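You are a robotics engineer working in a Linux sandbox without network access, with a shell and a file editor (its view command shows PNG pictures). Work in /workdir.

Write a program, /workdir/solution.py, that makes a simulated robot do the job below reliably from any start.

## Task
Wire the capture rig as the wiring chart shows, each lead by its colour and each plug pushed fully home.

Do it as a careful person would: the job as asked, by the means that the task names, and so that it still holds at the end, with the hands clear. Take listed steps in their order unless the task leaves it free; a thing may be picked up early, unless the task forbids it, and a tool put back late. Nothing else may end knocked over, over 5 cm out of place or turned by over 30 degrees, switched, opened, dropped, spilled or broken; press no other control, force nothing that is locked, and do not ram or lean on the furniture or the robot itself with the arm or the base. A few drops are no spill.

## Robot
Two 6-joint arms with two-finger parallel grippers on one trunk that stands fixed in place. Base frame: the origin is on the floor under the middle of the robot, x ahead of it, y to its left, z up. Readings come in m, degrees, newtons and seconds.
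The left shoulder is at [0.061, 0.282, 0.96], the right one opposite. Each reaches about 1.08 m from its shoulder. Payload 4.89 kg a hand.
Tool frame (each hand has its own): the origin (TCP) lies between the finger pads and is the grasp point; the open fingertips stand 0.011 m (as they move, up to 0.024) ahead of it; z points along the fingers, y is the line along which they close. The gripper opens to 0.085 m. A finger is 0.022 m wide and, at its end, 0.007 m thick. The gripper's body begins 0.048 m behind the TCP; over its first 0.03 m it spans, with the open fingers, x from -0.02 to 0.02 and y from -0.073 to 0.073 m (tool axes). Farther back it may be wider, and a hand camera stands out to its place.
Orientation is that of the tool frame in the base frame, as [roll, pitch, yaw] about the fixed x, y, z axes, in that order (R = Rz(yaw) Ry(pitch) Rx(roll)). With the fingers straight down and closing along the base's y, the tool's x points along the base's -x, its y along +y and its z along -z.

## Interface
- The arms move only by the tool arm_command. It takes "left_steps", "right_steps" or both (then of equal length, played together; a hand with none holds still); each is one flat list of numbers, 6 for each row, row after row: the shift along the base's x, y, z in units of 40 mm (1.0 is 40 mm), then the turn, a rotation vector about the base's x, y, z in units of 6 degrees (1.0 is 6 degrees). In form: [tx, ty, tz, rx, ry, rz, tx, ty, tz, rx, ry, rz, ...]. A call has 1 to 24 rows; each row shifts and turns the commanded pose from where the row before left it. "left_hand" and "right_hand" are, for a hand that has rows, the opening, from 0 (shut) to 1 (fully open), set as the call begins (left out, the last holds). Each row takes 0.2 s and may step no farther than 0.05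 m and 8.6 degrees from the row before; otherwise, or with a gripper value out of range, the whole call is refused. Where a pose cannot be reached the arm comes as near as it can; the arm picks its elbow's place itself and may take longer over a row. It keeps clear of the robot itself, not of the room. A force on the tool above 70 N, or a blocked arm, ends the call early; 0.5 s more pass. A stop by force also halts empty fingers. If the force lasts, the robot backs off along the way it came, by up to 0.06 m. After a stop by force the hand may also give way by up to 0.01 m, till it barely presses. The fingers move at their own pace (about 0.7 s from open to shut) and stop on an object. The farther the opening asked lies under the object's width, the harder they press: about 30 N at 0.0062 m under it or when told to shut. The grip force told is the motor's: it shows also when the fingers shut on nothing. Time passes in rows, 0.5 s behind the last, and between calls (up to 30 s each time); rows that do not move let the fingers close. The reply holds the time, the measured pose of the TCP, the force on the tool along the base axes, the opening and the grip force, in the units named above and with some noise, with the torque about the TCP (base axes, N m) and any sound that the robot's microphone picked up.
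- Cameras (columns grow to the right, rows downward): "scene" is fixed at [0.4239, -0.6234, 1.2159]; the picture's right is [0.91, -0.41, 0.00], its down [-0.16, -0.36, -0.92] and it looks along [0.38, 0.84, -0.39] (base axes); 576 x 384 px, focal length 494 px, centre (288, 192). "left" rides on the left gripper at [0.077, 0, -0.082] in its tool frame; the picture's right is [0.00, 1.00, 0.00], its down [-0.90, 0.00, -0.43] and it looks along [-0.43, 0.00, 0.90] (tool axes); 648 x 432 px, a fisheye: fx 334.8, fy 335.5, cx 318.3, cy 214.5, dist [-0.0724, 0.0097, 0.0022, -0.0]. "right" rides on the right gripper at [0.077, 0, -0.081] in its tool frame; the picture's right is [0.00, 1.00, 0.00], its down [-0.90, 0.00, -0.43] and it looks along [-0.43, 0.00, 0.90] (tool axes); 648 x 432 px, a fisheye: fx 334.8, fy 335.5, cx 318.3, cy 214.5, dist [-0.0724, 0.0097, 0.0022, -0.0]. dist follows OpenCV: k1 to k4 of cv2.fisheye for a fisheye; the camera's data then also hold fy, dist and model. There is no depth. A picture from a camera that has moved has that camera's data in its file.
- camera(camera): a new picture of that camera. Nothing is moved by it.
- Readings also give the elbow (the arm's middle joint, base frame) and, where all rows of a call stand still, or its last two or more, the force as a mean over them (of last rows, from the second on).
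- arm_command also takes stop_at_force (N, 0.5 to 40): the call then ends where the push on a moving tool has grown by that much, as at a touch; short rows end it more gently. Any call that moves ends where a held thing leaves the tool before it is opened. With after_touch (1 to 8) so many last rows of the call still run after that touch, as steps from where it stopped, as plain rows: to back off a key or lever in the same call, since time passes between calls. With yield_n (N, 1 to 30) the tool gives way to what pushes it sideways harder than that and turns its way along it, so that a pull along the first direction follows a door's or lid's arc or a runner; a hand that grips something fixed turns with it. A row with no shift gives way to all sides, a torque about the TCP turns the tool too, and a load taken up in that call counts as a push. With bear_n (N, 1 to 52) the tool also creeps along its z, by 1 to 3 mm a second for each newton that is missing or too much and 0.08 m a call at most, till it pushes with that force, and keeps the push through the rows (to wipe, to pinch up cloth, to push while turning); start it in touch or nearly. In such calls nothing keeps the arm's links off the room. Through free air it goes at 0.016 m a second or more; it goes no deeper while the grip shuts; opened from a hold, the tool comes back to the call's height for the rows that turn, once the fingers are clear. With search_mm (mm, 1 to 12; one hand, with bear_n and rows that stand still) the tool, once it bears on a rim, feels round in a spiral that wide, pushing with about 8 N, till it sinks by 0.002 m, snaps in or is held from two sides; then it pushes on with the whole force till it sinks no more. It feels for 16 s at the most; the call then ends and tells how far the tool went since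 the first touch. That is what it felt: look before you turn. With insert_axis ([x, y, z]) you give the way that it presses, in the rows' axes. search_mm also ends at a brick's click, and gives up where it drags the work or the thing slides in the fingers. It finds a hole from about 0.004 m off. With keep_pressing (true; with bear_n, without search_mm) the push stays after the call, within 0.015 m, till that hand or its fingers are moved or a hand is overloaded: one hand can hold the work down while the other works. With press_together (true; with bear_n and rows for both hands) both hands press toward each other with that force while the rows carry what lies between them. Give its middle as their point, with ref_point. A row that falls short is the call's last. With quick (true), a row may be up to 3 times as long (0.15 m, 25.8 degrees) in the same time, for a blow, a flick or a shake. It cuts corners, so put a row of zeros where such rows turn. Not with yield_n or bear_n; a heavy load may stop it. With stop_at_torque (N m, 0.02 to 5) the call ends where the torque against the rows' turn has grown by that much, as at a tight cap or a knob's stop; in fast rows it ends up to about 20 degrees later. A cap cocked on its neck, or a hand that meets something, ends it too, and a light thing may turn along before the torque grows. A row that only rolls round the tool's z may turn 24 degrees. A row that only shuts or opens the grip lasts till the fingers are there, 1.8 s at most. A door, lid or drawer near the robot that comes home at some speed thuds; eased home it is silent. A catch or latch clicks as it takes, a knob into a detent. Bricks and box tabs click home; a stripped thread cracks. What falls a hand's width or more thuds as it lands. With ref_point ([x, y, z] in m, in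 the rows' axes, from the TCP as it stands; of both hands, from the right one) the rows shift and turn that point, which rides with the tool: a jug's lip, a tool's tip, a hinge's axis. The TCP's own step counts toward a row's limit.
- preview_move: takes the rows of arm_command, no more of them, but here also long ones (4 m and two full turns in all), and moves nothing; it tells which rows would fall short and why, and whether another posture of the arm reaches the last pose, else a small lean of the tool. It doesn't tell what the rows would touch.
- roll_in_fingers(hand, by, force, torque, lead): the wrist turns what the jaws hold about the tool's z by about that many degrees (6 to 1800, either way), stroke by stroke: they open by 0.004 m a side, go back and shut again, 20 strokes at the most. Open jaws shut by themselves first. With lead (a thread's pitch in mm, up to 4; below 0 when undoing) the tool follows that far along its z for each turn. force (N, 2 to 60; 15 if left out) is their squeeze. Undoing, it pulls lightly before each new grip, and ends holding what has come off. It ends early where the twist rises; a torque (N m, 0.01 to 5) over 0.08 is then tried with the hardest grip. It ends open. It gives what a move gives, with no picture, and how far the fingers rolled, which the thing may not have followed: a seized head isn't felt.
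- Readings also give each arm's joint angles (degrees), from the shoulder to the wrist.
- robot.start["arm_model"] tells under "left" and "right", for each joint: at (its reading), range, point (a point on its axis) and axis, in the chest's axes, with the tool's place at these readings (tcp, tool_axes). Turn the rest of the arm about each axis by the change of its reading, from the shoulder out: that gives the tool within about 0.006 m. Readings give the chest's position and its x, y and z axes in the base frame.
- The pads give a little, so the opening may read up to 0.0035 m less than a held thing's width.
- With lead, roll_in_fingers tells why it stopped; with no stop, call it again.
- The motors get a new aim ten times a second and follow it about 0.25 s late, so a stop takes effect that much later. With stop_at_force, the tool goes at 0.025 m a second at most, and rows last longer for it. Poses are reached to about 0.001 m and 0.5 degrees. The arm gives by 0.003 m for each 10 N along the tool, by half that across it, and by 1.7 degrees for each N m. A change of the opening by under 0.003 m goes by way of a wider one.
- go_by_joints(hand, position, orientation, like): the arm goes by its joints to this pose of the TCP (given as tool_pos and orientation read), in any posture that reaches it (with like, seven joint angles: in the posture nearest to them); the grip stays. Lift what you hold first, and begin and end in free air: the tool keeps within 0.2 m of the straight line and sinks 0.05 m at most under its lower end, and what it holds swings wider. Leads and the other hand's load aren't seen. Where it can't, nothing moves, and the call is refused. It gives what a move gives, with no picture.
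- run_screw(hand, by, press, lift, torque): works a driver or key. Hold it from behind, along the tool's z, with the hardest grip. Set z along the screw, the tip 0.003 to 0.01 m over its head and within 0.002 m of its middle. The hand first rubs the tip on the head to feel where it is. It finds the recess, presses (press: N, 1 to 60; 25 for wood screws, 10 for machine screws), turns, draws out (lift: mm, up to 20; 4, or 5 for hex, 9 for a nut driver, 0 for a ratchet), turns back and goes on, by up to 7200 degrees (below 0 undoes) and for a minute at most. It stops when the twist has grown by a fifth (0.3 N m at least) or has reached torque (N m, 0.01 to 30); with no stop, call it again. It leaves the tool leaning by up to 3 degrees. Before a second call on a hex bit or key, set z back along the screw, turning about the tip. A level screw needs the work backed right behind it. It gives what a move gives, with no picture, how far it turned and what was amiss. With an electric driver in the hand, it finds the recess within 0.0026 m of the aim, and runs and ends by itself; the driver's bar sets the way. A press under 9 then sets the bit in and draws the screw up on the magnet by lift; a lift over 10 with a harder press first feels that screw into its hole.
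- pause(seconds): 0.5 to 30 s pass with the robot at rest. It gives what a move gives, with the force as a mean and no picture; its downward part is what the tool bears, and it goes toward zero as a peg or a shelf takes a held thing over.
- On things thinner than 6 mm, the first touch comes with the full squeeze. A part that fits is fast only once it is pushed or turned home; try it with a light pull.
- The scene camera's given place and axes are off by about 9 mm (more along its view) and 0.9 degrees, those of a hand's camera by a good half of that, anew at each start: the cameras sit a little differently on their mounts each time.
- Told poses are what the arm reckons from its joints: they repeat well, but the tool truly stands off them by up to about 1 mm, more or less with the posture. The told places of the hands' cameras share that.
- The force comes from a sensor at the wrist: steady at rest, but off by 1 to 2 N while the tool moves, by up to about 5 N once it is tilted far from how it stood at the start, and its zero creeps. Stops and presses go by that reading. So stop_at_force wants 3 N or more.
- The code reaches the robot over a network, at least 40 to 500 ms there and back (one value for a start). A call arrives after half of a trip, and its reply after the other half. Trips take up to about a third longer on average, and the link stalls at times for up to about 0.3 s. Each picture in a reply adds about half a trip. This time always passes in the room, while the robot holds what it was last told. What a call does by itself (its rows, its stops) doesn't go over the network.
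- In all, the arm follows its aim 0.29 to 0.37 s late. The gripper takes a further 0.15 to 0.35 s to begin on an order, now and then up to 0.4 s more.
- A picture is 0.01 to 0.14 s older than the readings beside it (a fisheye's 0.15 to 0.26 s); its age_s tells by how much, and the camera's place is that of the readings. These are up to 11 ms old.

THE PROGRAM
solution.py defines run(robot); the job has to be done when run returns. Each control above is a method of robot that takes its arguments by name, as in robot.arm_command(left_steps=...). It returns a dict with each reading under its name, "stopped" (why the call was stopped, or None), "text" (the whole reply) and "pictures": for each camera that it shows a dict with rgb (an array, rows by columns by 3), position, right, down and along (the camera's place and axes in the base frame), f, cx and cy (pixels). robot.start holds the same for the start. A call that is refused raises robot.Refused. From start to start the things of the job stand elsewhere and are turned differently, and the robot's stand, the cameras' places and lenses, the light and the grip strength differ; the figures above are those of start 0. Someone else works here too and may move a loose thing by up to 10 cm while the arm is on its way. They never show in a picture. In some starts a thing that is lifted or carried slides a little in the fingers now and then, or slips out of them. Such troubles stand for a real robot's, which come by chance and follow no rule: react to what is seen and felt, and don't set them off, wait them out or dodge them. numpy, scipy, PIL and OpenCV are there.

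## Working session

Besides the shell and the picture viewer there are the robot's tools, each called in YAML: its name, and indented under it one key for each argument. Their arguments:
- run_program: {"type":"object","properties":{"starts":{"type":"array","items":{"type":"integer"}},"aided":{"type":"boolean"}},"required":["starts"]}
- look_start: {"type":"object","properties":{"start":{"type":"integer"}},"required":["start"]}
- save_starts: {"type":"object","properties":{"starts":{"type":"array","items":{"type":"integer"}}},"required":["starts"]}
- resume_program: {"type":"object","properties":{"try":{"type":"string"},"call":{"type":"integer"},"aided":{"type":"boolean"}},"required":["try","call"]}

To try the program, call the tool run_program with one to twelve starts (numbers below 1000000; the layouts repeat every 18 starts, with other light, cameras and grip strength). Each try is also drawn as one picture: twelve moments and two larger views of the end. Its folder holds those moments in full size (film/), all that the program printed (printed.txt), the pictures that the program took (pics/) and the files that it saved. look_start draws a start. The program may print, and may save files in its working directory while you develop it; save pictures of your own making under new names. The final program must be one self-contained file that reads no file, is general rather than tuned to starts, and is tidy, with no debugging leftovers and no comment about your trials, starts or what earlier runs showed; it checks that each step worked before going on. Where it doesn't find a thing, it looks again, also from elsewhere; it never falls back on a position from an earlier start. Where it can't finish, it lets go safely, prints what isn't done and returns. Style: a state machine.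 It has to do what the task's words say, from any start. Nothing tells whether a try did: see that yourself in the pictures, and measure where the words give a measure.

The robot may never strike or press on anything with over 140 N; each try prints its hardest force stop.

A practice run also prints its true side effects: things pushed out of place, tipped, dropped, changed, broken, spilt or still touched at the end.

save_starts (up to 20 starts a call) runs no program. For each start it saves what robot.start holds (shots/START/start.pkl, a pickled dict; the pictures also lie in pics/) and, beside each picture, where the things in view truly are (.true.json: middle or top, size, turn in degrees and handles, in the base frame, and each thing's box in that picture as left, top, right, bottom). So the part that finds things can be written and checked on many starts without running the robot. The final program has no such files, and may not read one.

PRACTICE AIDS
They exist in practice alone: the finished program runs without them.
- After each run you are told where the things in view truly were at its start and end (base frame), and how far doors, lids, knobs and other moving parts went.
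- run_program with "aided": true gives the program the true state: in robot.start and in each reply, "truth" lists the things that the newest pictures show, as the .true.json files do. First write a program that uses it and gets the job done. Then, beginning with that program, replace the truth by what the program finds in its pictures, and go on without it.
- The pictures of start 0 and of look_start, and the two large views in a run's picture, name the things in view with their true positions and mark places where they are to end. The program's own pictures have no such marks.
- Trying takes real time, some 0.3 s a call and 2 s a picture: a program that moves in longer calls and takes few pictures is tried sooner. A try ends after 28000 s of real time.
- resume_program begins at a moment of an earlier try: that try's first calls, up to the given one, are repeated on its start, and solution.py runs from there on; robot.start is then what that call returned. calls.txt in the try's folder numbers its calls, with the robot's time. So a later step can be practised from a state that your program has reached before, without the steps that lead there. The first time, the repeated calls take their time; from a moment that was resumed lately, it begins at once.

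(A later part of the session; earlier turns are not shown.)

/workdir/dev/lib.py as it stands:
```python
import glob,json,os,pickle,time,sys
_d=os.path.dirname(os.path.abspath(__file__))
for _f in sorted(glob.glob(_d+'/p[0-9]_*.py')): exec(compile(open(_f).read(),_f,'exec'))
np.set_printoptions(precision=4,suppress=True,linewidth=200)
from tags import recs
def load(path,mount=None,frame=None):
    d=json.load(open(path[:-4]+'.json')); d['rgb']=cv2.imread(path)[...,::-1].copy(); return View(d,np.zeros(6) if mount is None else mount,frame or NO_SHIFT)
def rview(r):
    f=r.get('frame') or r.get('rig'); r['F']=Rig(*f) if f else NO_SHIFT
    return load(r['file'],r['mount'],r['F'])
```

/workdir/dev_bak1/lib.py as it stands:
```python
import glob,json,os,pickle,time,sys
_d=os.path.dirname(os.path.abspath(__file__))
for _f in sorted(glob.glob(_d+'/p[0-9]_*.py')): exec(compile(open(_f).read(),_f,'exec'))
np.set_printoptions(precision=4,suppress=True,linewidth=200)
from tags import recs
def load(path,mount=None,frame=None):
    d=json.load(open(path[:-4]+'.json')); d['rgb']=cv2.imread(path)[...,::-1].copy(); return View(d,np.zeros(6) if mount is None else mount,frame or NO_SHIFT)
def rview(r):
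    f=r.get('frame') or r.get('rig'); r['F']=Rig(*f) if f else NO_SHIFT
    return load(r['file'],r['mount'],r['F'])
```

```bash
cd /workdir && cat dev/debug.py dev/build.sh dev/sl.sh dev/sc.py dev/landed.py dev/mkresume.py; ls runs | tail -30
```

```text
# ---- development wrapper ----
import pickle, time
_LOG = open('log.txt', 'w')
np.set_printoptions(precision=4, suppress=True, linewidth=200)
_REC, _TAG, _TRUTH, _N = [], ['survey'], [None], [0]
def log(*a): print(*a, file=_LOG, flush=True)
def _look(self):
    rep = self.robot.camera(camera=self.name); _N[0] += 1; _TRUTH[0] = rep.get('truth')
    _REC.append(dict(tag=_TAG[0], hand=self.name, mount=self.mount.copy(), truth=_TRUTH[0], pose=self.pose, gap=self.gap, frame=(self.frame.origin, self.frame.yaw)))
    pickle.dump(_REC, open('rec.pkl', 'wb'))
    return View(rep['pictures'][self.name], self.mount, self.frame)
Arm.look = _look
_play = Arm.play
def _play2(self, rows, gap=None, **o):
    h = self.heard; s = _play(self, rows, gap, **o); _N[0] += 1
    if s or self.heard != h: log('    call', _N[0], 'stop:', (s or '')[:110], '| heard', self.heard[len(h):], self.pose, 'gap', self.gap, 'F', self.reading('ft_force'))
    return s
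Arm.play = _play2
_go = Arm.go
def _go2(self, *p, **o):
    s = _go(self, *p, **o); e = self.pose - p[-1]
    if not s and (np.linalg.norm(e[:3]) > 0.003 or np.abs(e[3:]).max() > 1.5): log('    SHORT', _N[0], p[-1], e)
    return s
Arm.go = _go2
def _spy(name, show):
    f = globals()[name]
    def g(*a, **k):
        r = f(*a, **k); log('    ' + name, show(r, *a)); return r
    globals()[name] = g
_spy('standing_out', lambda r, *a: r); _spy('cable_shift', lambda r, *a: r); _spy('plug_room', lambda r, *a: (round(r, 4), a[3]))
_spy('cable_path', lambda r, *a: (len(r[0]), r[0][0], r[0][-1], r[1][[0, -1]]))
_scan = Job.take_scan
def _scan2(self, middle):
    t = _TAG[0]; _TAG[0] = f'scan {self.colour} {middle:.3f}'; log('    scan', round(middle, 3), 'rec', len(_REC)); _scan(self, middle); _TAG[0] = t
    log('     ', {c: len(p) for c, p in self.scan.leads.items()})
Job.take_scan = _scan2
def _true(job):
    return [(job.arm.frame.to_local(t['centre']), t.get('yaw'), t.get('tilt')) for t in _TRUTH[0] or [] if t['name'] == f'{job.colour} plug']
_STATES = []
def _dump(job, state):
    d = {k: v for k, v in vars(job).items() if k not in ('left', 'right', 'arm', 'scan', 'hold', 'in_hand')}
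    _STATES.append(pickle.dumps(dict(call=_N[0], state=state.name, job=d, arm=job.arm.name, hold=job.hold and vars(job.hold), in_hand=job.in_hand and vars(job.in_hand),
        model=job.arm.readings['arm_model'], arms={a.name: (a.mount, a.frame.origin, a.frame.yaw, a.yaw) for a in (job.left, job.right)})))
    pickle.dump(_STATES, open('states.pkl', 'wb'))
def restore(robot, blob):
    import base64, zlib
    d = pickle.loads(zlib.decompress(base64.b64decode(blob))); start = dict(robot.start); start.setdefault('arm_model', d['model'])
    class R:
        def __getattr__(s, k): return start if k == 'start' else getattr(robot, k)
    if 'chest position' not in start or 'left_tool_pos' not in start: start.update(robot.pause(seconds=0.5)); _N[0] += 1
    job = Job(R()); vars(job).update(d['job']); _N[0] += d['call']
    for a in (job.left, job.right):
        a.mount, o, y, a.yaw = d['arms'][a.name]; a.frame = Rig(o, y)
    job.arm = getattr(job, d['arm']); job.hold = d['hold'] and Hold(**d['hold']); job.in_hand = d['in_hand'] and PlugInHand(**d['in_hand'])
    return job, State[d['state']]
def _wrap(name):
    f = getattr(Job, name)
    def g(self):
        _TAG[0] = f'{name} {self.colour} {self.socket}'; t = time.process_time(); n = _N[0]; r = f(self)
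        extra = {'survey': lambda: [(a.frame.origin, a.frame.yaw, a.mount) for a in (self.left, self.right)], 'choose': lambda: (self.colour, self.lane), 'find': lambda: (self.plugs, _true(self)),
                 'plan_cable': lambda: self.hold and (self.hold.pose, round(float(self.hold.short), 3), round(float(self.hold.long), 3), round(float(self.hold.lay_yaw)), self.hold.offset[:2], self.hold.liftable, self.lane), 'take_cable': lambda: (self.arm.pose, self.arm.gap),
                 'plan_plug': lambda: (self.socket, self.plug), 'take_plug': lambda: (self.plug, self.arm.gap, self.in_hand), 'check': lambda: self.socket,
                 'insert': lambda: self.arm.heard}.get(name, lambda: '')()
        log(f'[{n}-{_N[0]} t={self.arm.readings["clock"]:.0f} cpu={time.process_time() - t:.1f}]', name, self.arm.name, '->', r.name, extra); _dump(self, r); return r
    setattr(Job, name, g)
for _s in State:
    if _s is not State.DONE: _wrap(_s.name.lower())
_setback = Job.setback
def _setback2(self, what, place=None):
    log('  SETBACK', self.colour, what); return _setback(self, what, place)
Job.setback = _setback2
_after = Job.after_error
def _after2(self, state, error):
    import traceback; log('  ERROR', traceback.format_exc()); return _after(self, state, error)
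Job.after_error = _after2
#!/bin/bash
cd /workdir/dev; cat p[0-9]_*.py "$@" > ../solution.py; python3 -m py_compile ../solution.py && wc -l ../solution.py
#!/bin/bash
# condensed log: sl.sh run [grep pattern]
grep -vE "^      \{|recover|cable_shift \[|standing_out -?0.00[01]" $1/log.txt | sed -e 's/array//g' -e 's/np.float64//g' -e 's/stopped in row//' -e 's/the force on the tool changed by as much as was asked.*| heard/FORCE/' -e 's/  */ /g' | grep -E "${2:-.}" | cut -c1-${3:-230}
"""sc.py run:colour:index[:anchor] ... draws scans: top view and side view with traced path"""
import sys; sys.path.insert(0,'dev')
from lib import *
_START=pickle.load(open(sorted(glob.glob('/workdir/shots/*/start.pkl'))[0],'rb'))
BGR={'red':(0,0,230),'green':(0,170,0),'blue':(230,60,0),'yellow':(0,190,220)}
def scans(run,colour):
    S=[r for r in recs(run) if r['tag'].startswith('scan')]
    return [S[i:i+3] for i in range(0,len(S)-2,3) if colour=='all' or S[i]['tag'].split()[1]==colour]
def build(rs):
    views=[rview(r) for r in rs]
    sc=Scan(float(rs[0]['tag'].split()[2]),views,{c:lead_points(views,c) for c in CHART})
    arm=Arm(None,rs[0]['hand'],_START); arm.frame=rs[0]['F']
    return sc,arm
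def panel(sc,colour,path,lengths,plugs,title,marks=()):
    H=330; S=860; p=sc.leads[colour]; m=np.median(p[:,1])
    top=np.full((H,430,3),255,np.uint8); side=np.full((H,430,3),245,np.uint8)
    T=lambda q:np.round(np.c_[215-(np.atleast_2d(q)[:,1]-m)*S,20-np.atleast_2d(q)[:,0]*S]).astype(np.int32)
    d=np.linalg.svd(p[:,:2]-p[:,:2].mean(0))[2][0]; c0=(p[:,:2]@d).mean()
    D=lambda q:np.round(np.c_[215+(np.atleast_2d(q)[:,:2]@d-c0)*1400,200-(np.atleast_2d(q)[:,2]-TABLE)*1400]).astype(np.int32)
    cv2.polylines(top,[T(np.array([[0,-1,0],[0,TABLE_LEFT,0],[TABLE_FRONT,TABLE_LEFT,0],[TABLE_FRONT,-1,0]]))],0,(150,150,150)); cv2.line(side,(0,200),(430,200),(150,150,150))
    for c,q in sc.leads.items():
        for u in T(q): cv2.circle(top,tuple(map(int,u)),1,BGR[c],-1)
    for u in D(p): cv2.circle(side,tuple(map(int,u)),1,BGR[colour],-1)
    mid=path[np.argmin(abs(lengths-.22))]
    for im,f in ((top,T),(side,D)):
        cv2.polylines(im,[f(path)],0,(0,0,0),1); cv2.circle(im,tuple(map(int,f(mid)[0])),5,(200,0,200),2)
        for q in plugs: cv2.polylines(im,[f(along_plug(q,np.array([0,-.04])))],0,(200,200,0),3)
        for q in marks: cv2.drawMarker(im,tuple(map(int,f(q)[0])),(0,0,0),cv2.MARKER_TILTED_CROSS,12,2)
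    cv2.putText(side,f'{title} {lengths[0]:.2f}..{lengths[-1]:.2f}',(5,16),0,.5,(0,0,0),1)
    return np.hstack([top,side,cv2.resize(sc.views[1].rgb[::-1,::-1,::-1],(495,H),interpolation=cv2.INTER_AREA)])
if __name__=='__main__':
    rows=[]
    for a in sys.argv[1:]:
        run,colour,i,*anchor=a.split(':'); rs=scans('runs/'+run,colour)[int(i)]; sc,arm=build(rs); anchor=anchor[0].replace('_',' ') if anchor else None
        plugs=sc.loose_plugs(colour); path,lengths=cable_path(sc.leads[colour][:,:3],colour,plugs,anchor)
        hold=cable_hold(arm,sc,colour,path,lengths,anchor,False,[])
        rows.append(panel(sc,colour,path,lengths,plugs,a,[hold.pose[:3]-0.014*UP] if hold else []))
        print(a,lengths[[0,-1]],[(q.round(3),round(plug_room(arm,sc,colour,q),4)) for q in plugs], hold and (hold.pose,round(hold.short,3),round(hold.long,3),round(hold.lay_yaw),hold.offset))
    cv2.imwrite('v/a.png',np.vstack(rows))
import sys,glob,pickle,re,numpy as np
np.set_printoptions(precision=3,suppress=True,linewidth=200)
L={"yellow": -0.30, "green": -0.09, "red": 0.30, "blue": 0.09}
for run in sorted(glob.glob(sys.argv[1])):
    S=[pickle.loads(b) for b in pickle.load(open(run+'/states.pkl','rb'))]; seen=set(); o=[]
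    for s in S:
        j=s['job']
        if s['state']=='PLAN_PLUG' and j['colour'] not in seen:
            seen.add(j['colour']); P=sorted(j['plugs'],key=lambda p:p[1])
            o.append(j['colour'][0]+' '+' '.join(f"({p[0]*1e3:.0f},{(p[1]-L[j['colour']])*1e3:.0f},{p[3]:.0f})" for p in P))
    print(run[-11:],' | '.join(o))
"""mkresume.py run call [extra.py]: builds solution.py that goes on from the first dumped state at that call."""
import sys,pickle,zlib,base64,subprocess,os
S=[(pickle.loads(b),b) for b in pickle.load(open(sys.argv[1]+'/states.pkl','rb'))]
d,b=[s for s in S if s[0]['call']==int(sys.argv[2])][0]; print('resume at',d['call'],d['state'],d['job']['colour'])
open('/workdir/dev/resume.py','w').write(f'''
_BLOB = {base64.b64encode(zlib.compress(b))!r}
def run(robot):
    job, state = restore(robot, _BLOB)
    while state is not State.DONE:
        state = getattr(job, state.name.lower())()
''')
subprocess.run(['/workdir/dev/build.sh','debug.py','resume.py']+sys.argv[3:])
008_start3
009_start0
010_start0
011_start19
011_start22
011_start26
012_start31
012_start38
012_start40
012_start41
012_start42
012_start46
012_start47
012_start48
012_start50
012_start51
012_start52
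012_start53
013_start18
013_start21
013_start25
013_start27
013_start44
013_start49
013_start58
013_start64
013_start67
013_start69
013_start71
013_start76
```

```bash
cd /workdir && for d in runs/013_*; do echo "== $d"; cat $d/printed.txt | sort | uniq -c | sort -rn | head -8; done
```

```text
== runs/013_start18
      1 All eight plugs are home.
== runs/013_start21
      1 All eight plugs are home.
== runs/013_start25
      1 All eight plugs are home.
== runs/013_start27
      1 All eight plugs are home.
== runs/013_start44
      1 All eight plugs are home.
== runs/013_start49
      1 green lead: no plug is fully home in hub CAM 2
      1 All eight plugs are home.
== runs/013_start58
      1 red lead: no plug lies ready to be taken; laying it anew
      1 All eight plugs are home.
== runs/013_start64
     12 red lead: no plug lies ready to be taken; laying it anew
      1 Not done: the red lead is not plugged into hub POWER.
== runs/013_start67
      1 All eight plugs are home.
== runs/013_start69
      1 All eight plugs are home.
== runs/013_start71
      1 All eight plugs are home.
== runs/013_start76
      5 red lead: no plug lies ready to be taken; laying it anew
      1 red lead: the fingers missed its plug
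      1 All eight plugs are home.
```

```bash
cd /workdir && dev/sl.sh runs/013_start64 "red|plug_room|plan_cable|find|lay" 250 | tail -60
```

```text
[303-309 t=848 cpu=1.0] find left -> PLAN_PLUG ([([ -0.0992, 0.0473, -0.044 , -39.2795, -11.1953, -1.5194])], [])
 plug_room (-0.0068, ([ -0.0992, 0.0473, -0.044 , -39.2795, -11.1953, -1.5194]))
 SETBACK red no plug lies ready to be taken; laying it anew
[309-309 t=848 cpu=0.1] plan_cable left -> TAKE_CABLE (([ -0.1544, 0.0931, -0.0188, -40.595 , 0. , 0. ]), 0.032, 0.032, 0, ([0.075, 0. ]), np.True_, 0.0855)
[313-317 t=882 cpu=0.0] lay left -> RECOVER 
[319-319 t=887 cpu=0.0] choose left -> FIND ('red', None)
[319-325 t=897 cpu=1.0] find left -> PLAN_PLUG ([([ -0.0989, 0.0484, -0.044 , -37.2597, -10.6356, -0.4087])], [])
 plug_room (-0.0064, ([ -0.0989, 0.0484, -0.044 , -37.2597, -10.6356, -0.4087]))
 SETBACK red no plug lies ready to be taken; laying it anew
[325-325 t=897 cpu=0.1] plan_cable left -> TAKE_CABLE (([ -0.1571, 0.0938, -0.0198, -40.715 , 0. , 0. ]), 0.034, 0.034, 0, ([0.075, 0. ]), np.True_, 0.0855)
[329-333 t=931 cpu=0.0] lay left -> RECOVER 
[335-335 t=936 cpu=0.0] choose left -> FIND ('red', None)
[335-341 t=945 cpu=0.9] find left -> PLAN_PLUG ([([ -0.0967, 0.0501, -0.044 , -34.9319, -10.8144, -1.7657])], [])
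 plug_room (-0.0053, ([ -0.0967, 0.0501, -0.044 , -34.9319, -10.8144, -1.7657]))
 SETBACK red no plug lies ready to be taken; laying it anew
[341-341 t=945 cpu=0.0] plan_cable left -> TAKE_CABLE (([ -0.1562, 0.0922, -0.0196, -36.9511, 0. , 0. ]), 0.033, 0.033, 0, ([0.075, 0. ]), np.True_, 0.0855)
[345-349 t=979 cpu=0.0] lay left -> RECOVER 
[351-351 t=984 cpu=0.0] choose left -> FIND ('red', None)
[351-357 t=994 cpu=1.0] find left -> PLAN_PLUG ([([ -0.0949, 0.0501, -0.044 , -34.971 , -10.8418, -5.1906])], [])
 plug_room (-0.0052, ([ -0.0949, 0.0501, -0.044 , -34.971 , -10.8418, -5.1906]))
 SETBACK red no plug lies ready to be taken; laying it anew
[357-357 t=994 cpu=0.1] plan_cable left -> TAKE_CABLE (([ -0.1543, 0.0926, -0.0201, -37.9161, 0. , 0. ]), 0.033, 0.033, 0, ([0.075, 0. ]), np.True_, 0.0855)
[361-365 t=1028 cpu=0.0] lay left -> RECOVER 
[367-367 t=1033 cpu=0.0] choose left -> FIND ('red', None)
[367-373 t=1042 cpu=0.9] find left -> PLAN_PLUG ([([ -0.0954, 0.0516, -0.044 , -34.6751, -10.8605, -2.071 ])], [])
 plug_room (-0.0047, ([ -0.0954, 0.0516, -0.044 , -34.6751, -10.8605, -2.071 ]))
 SETBACK red no plug lies ready to be taken; laying it anew
[373-373 t=1042 cpu=0.1] plan_cable left -> TAKE_CABLE (([ -0.1548, 0.0928, -0.0189, -36.8196, 0. , 0. ]), 0.033, 0.033, 0, ([0.075, 0. ]), np.True_, 0.0855)
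[377-381 t=1076 cpu=0.0] lay left -> RECOVER 
[383-383 t=1081 cpu=0.0] choose left -> FIND ('red', None)
[383-389 t=1091 cpu=1.4] find left -> PLAN_PLUG ([([ -0.0951, 0.0516, -0.044 , -34.4828, -10.5737, -6.1591])], [])
 plug_room (-0.0042, ([ -0.0951, 0.0516, -0.044 , -34.4828, -10.5737, -6.1591]))
 SETBACK red no plug lies ready to be taken; laying it anew
[389-389 t=1091 cpu=0.1] plan_cable left -> TAKE_CABLE (([ -0.1548, 0.0928, -0.0188, -36.785 , 0. , 0. ]), 0.033, 0.033, 0, ([0.075, 0. ]), np.True_, 0.0855)
[393-397 t=1125 cpu=0.0] lay left -> RECOVER 
[399-399 t=1130 cpu=0.0] choose left -> FIND ('red', None)
[399-405 t=1140 cpu=0.9] find left -> PLAN_PLUG ([([ -0.0947, 0.0514, -0.044 , -34.6255, -10.3928, -2.5456])], [])
 plug_room (-0.0043, ([ -0.0947, 0.0514, -0.044 , -34.6255, -10.3928, -2.5456]))
 SETBACK red no plug lies ready to be taken; laying it anew
[405-405 t=1140 cpu=0.1] plan_cable left -> TAKE_CABLE (([ -0.1536, 0.0924, -0.02 , -36.0976, 0. , 0. ]), 0.032, 0.032, 0, ([0.075, 0. ]), np.True_, 0.0855)
[409-413 t=1173 cpu=0.0] lay left -> RECOVER 
[415-415 t=1178 cpu=0.0] choose left -> FIND ('red', None)
[415-421 t=1188 cpu=1.3] find left -> PLAN_PLUG ([([ -0.0945, 0.0521, -0.044 , -34.672 , -10.882 , -6.5826])], [])
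 plug_room (-0.0041, ([ -0.0945, 0.0521, -0.044 , -34.672 , -10.882 , -6.5826]))
 SETBACK red no plug lies ready to be taken; laying it anew
[421-421 t=1188 cpu=0.1] plan_cable left -> TAKE_CABLE (([ -0.1542, 0.0937, -0.0188, -37.5971, 0. , 0. ]), 0.033, 0.033, 0, ([0.075, 0. ]), np.True_, 0.0855)
[425-429 t=1222 cpu=0.0] lay left -> RECOVER 
[431-431 t=1227 cpu=0.0] choose left -> FIND ('red', None)
[431-437 t=1236 cpu=1.4] find left -> PLAN_PLUG ([([ -0.0977, 0.0521, -0.044 , -34.8791, -10.5927, -2.902 ])], [])
 plug_room (-0.0047, ([ -0.0977, 0.0521, -0.044 , -34.8791, -10.5927, -2.902 ]))
 SETBACK red no plug lies ready to be taken; laying it anew
[437-437 t=1236 cpu=0.1] plan_cable left -> TAKE_CABLE (([ -0.1571, 0.0939, -0.0188, -36.8015, 0. , 0. ]), 0.033, 0.033, 0, ([0.075, 0. ]), np.True_, 0.0855)
[441-445 t=1271 cpu=0.0] lay left -> RECOVER 
[447-447 t=1276 cpu=0.0] choose left -> FIND ('red', None)
[447-453 t=1286 cpu=1.4] find left -> PLAN_PLUG ([([ -0.0949, 0.0519, -0.044 , -33.8363, -12.3925, -4.8565])], [])
 plug_room (-0.0047, ([ -0.0949, 0.0519, -0.044 , -33.8363, -12.3925, -4.8565]))
 SETBACK red no plug lies ready to be taken; laying it anew
[453-453 t=1286 cpu=0.1] plan_cable left -> TAKE_CABLE (([ -0.1548, 0.0925, -0.0172, -35.0242, 0. , 0. ]), 0.033, 0.033, 0, ([0.075, 0. ]), np.True_, 0.0855)
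[457-461 t=1320 cpu=0.0] lay left -> RECOVER 
[463-463 t=1326 cpu=0.0] choose left -> INSPECT ('red', 0.0855)
```

```bash
cd /workdir && python3 dev/sc.py 013_start64:red:1 013_start64:red:2:BATTERY_OUT 013_start64:red:3:BATTERY_OUT 013_start64:red:5:BATTERY_OUT
```

```text
013_start64:red:1 [0.     0.4733] [(array([ -0.074,   0.188,  -0.044, -26.46 ,   0.   ,  -1.975]), 0.0023), (array([-0.068,  0.326, -0.044, -6.403,  0.   , -0.742]), 0.0299)] (array([ -0.2964,   0.299 ,  -0.0359, -85.9202,   0.    ,   0.    ]), np.float64(0.218), np.float64(0.222), -90, array([ 0.    , -0.0118,  0.    ]))
013_start64:red:2:BATTERY_OUT [0.     0.4529] [(array([ -0.055,   0.167,  -0.044, -24.844,   0.   ,  -2.379]), -0.0181)] (array([ -0.1211,   0.1979,  -0.0282, -27.6457,   0.    ,   0.    ]), np.float64(0.032), np.float64(0.032), 0, array([0.075, 0.   , 0.   ]))
013_start64:red:3:BATTERY_OUT [0.     0.4711] [(array([ -0.107,   0.034,  -0.044, -50.315,  -9.991,  -0.024]), -0.0143)] (array([ -0.1524,   0.0895,  -0.0201, -50.465 ,   0.    ,   0.    ]), np.float64(0.032), np.float64(0.032), 0, array([0.075, 0.   , 0.   ]))
013_start64:red:5:BATTERY_OUT [0.     0.4699] [(array([ -0.099,   0.048,  -0.044, -37.26 , -10.636,  -0.409]), -0.0064)] (array([ -0.1571,   0.0938,  -0.0198, -40.715 ,   0.    ,   0.    ]), np.float64(0.034), np.float64(0.034), 0, array([0.075, 0.   , 0.   ]))
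```

View /workdir/v/a.png

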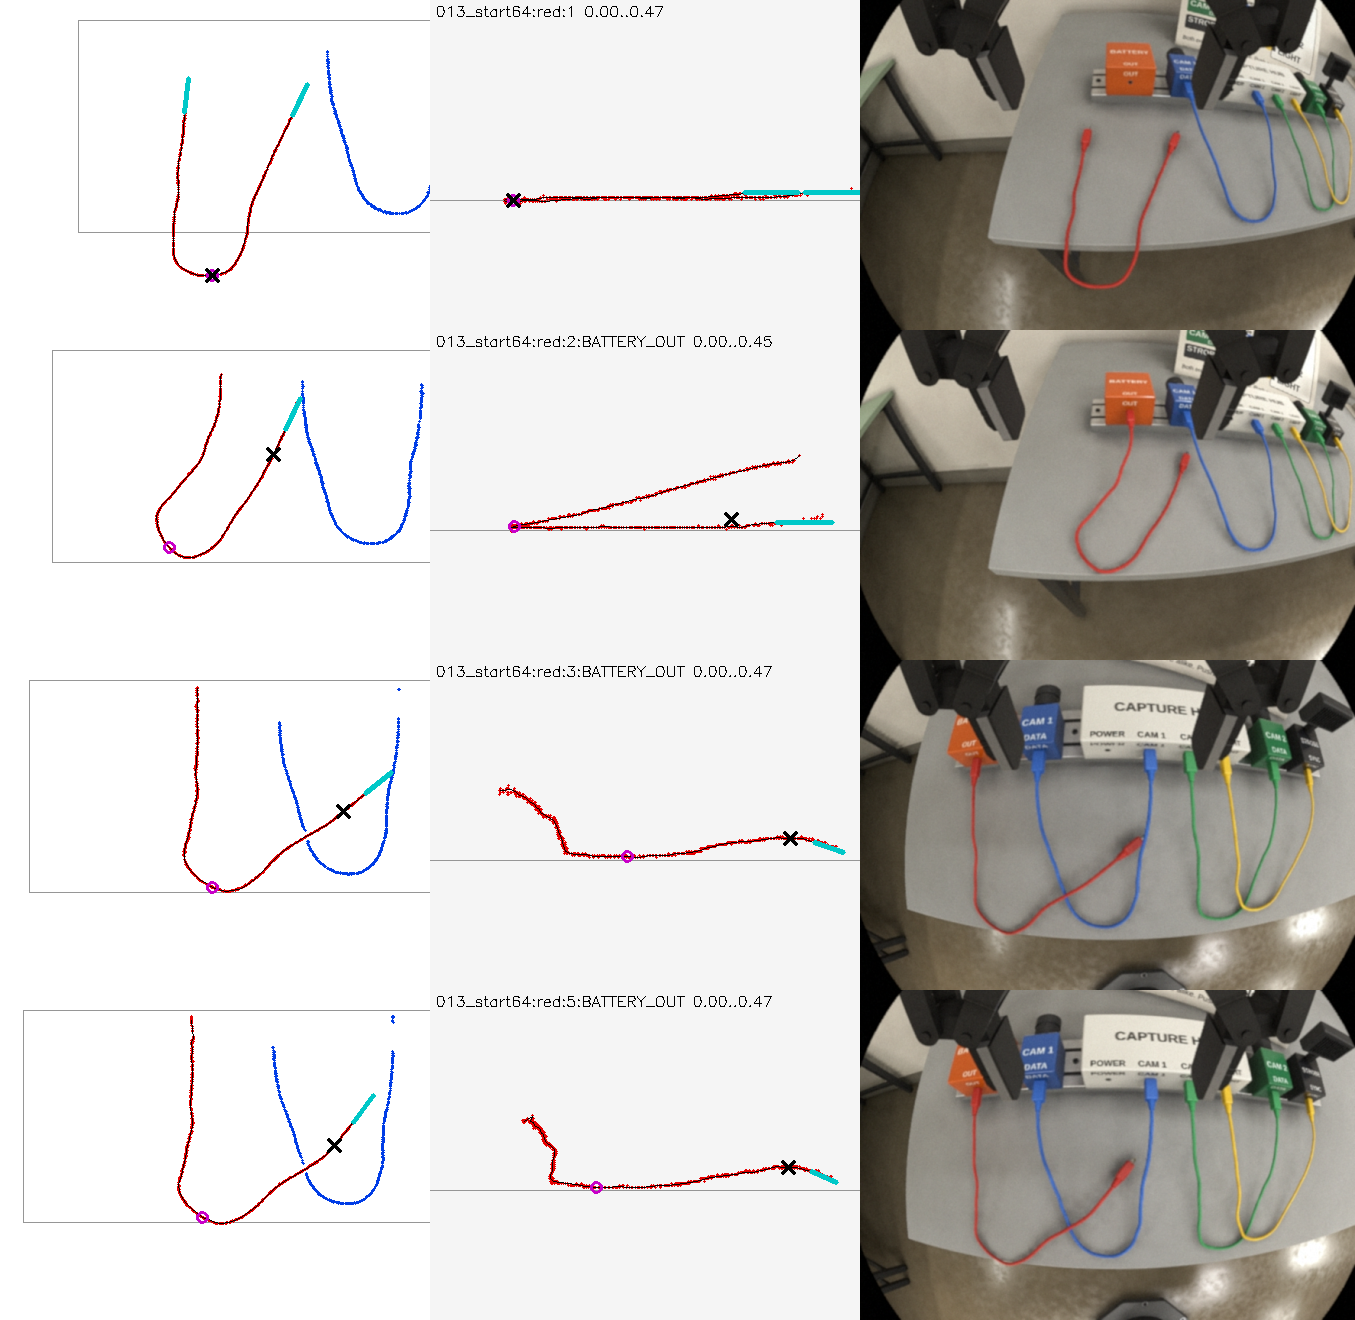

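```bash
cd /workdir && dev/sl.sh runs/013_start76 "red|plug_room|plan_cable|find|lay" 220 | tail -42; python3 dev/sc.py 013_start76:red:1 013_start76:red:2 013_start76:red:4 013_start76:red:6 >/dev/null
```

```text
[254-260 t=612 cpu=1.6] find left -> PLAN_PLUG ([([-0.0268, 0.2993, -0.044 , -3.4468, 0. , 0.9326]), ([ -0.0949, 0.2927, -0.0396, -4.7174, 17.3663, -28.8014])], [])
 plug_room (0.0293, ([-0.0268, 0.2993, -0.044 , -3.4468, 0. , 0.9326]))
 plug_room (0.0036, ([ -0.0949, 0.2927, -0.0396, -4.7174, 17.3663, -28.8014]))
 SETBACK red no plug lies ready to be taken; laying it anew
[260-260 t=612 cpu=0.1] plan_cable left -> TAKE_CABLE (([-0.2563, 0.2204, -0.0282, -8.2703, 0. , 0. ]), 0.216, 0.224, -90, ([ 0. , -0.0456]), np.True_, 0.3)
[265-270 t=670 cpu=0.1] lay left -> RECOVER 
[272-272 t=675 cpu=0.0] choose left -> FIND ('red', None)
[272-278 t=684 cpu=1.4] find left -> PLAN_PLUG ([([-0.0613, 0.3213, -0.044 , 1.2893, 0. , 8.6183]), ([ -0.0737, 0.2956, -0.044 , -18.5107, 0. , 0.1306])], [])
 plug_room (-0.0112, ([-0.0613, 0.3213, -0.044 , 1.2893, 0. , 8.6183]))
 plug_room (-0.0111, ([ -0.0737, 0.2956, -0.044 , -18.5107, 0. , 0.1306]))
 SETBACK red no plug lies ready to be taken; laying it anew
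[278-278 t=684 cpu=0.1] plan_cable left -> TAKE_CABLE (([-0.293 , 0.3456, -0.0403, 83.1531, 0. , 0. ]), 0.217, 0.223, 90, ([-0. , -0.0066]), np.True_, 0.3)
[282-288 t=743 cpu=0.1] lay left -> RECOVER 
[290-290 t=748 cpu=0.0] choose left -> FIND ('red', None)
[290-296 t=757 cpu=1.1] find left -> PLAN_PLUG ([([ -0.0768, 0.2732, -0.044 , -16.3351, 0. , 10.0092]), ([-0.0644, 0.2971, -0.044 , 7.8437, 0. , 7.2745])], [])
 plug_room (-0.013, ([ -0.0768, 0.2732, -0.044 , -16.3351, 0. , 10.0092]))
 plug_room (-0.0133, ([-0.0644, 0.2971, -0.044 , 7.8437, 0. , 7.2745]))
 SETBACK red no plug lies ready to be taken; laying it anew
[296-296 t=757 cpu=0.1] plan_cable left -> TAKE_CABLE (([ -0.2974, 0.3031, -0.0423, -89.1977, 0. , 0. ]), 0.217, 0.223, -90, ([ 0. , -0.0088]), np.True_, 0.3)
[300-305 t=816 cpu=0.1] lay left -> RECOVER 
[307-307 t=820 cpu=0.0] choose left -> FIND ('red', None)
[307-313 t=829 cpu=1.4] find left -> PLAN_PLUG ([([-0.0668, 0.3009, -0.044 , 9.0893, 0. , 3.6972]), ([ -0.0758, 0.2765, -0.044 , -15.1649, 0. , 6.8346])], [])
 plug_room (-0.0112, ([-0.0668, 0.3009, -0.044 , 9.0893, 0. , 3.6972]))
 plug_room (-0.0155, ([ -0.0758, 0.2765, -0.044 , -15.1649, 0. , 6.8346]))
 SETBACK red no plug lies ready to be taken; laying it anew
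[313-313 t=829 cpu=0.1] plan_cable left -> TAKE_CABLE (([-0.2975, 0.3108, -0.0438, 85.5743, 0. , 0. ]), 0.218, 0.222, 90, ([-0. , -0.0024]), np.True_, 0.3)
[317-323 t=888 cpu=0.0] lay left -> RECOVER 
[325-325 t=893 cpu=0.0] choose left -> FIND ('red', None)
[325-331 t=902 cpu=1.1] find left -> PLAN_PLUG ([([-0.0638, 0.2931, -0.044 , 7.4466, 0. , 7.7736]), ([ -0.1601, 0.2856, -0.0507, -180.1969, -6.3087, 2.4238])], [])
 plug_room (0.0097, ([-0.0638, 0.2931, -0.044 , 7.4466, 0. , 7.7736]))
 plug_room (-1.0, ([ -0.1601, 0.2856, -0.0507, -180.1969, -6.3087, 2.4238]))
 SETBACK red no plug lies ready to be taken; laying it anew
[331-331 t=902 cpu=0.1] plan_cable left -> TAKE_CABLE (([-0.2969, 0.312 , -0.0444, 76.3127, 0. , 0. ]), 0.218, 0.222, 90, ([-0. , -0.0025]), np.True_, 0.3)
[335-341 t=961 cpu=0.0] lay left -> RECOVER 
[343-343 t=966 cpu=0.0] choose left -> FIND ('red', None)
[343-349 t=975 cpu=1.1] find left -> PLAN_PLUG ([([-0.0775, 0.3281, -0.044 , 2.3004, 0. , -3.5767]), ([-0.0544, 0.2949, -0.044 , 4.3642, 0. , 0.7848])], [])
 plug_room (0.0047, ([-0.0775, 0.3281, -0.044 , 2.3004, 0. , -3.5767]))
 plug_room (0.004, ([-0.0544, 0.2949, -0.044 , 4.3642, 0. , 0.7848]))
[362-362 t=1013 cpu=0.0] choose left -> FIND ('red', None)
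[362-368 t=1022 cpu=1.1] find left -> PLAN_PLUG ([([-0.0878, 0.3256, -0.044 , 46.0918, 0. , 5.182 ])], [])
 plug_room (0.0308, ([-0.0878, 0.3256, -0.044 , 46.0918, 0. , 5.182 ]))
[379-379 t=1054 cpu=0.0] choose left -> INSPECT ('red', None)
```

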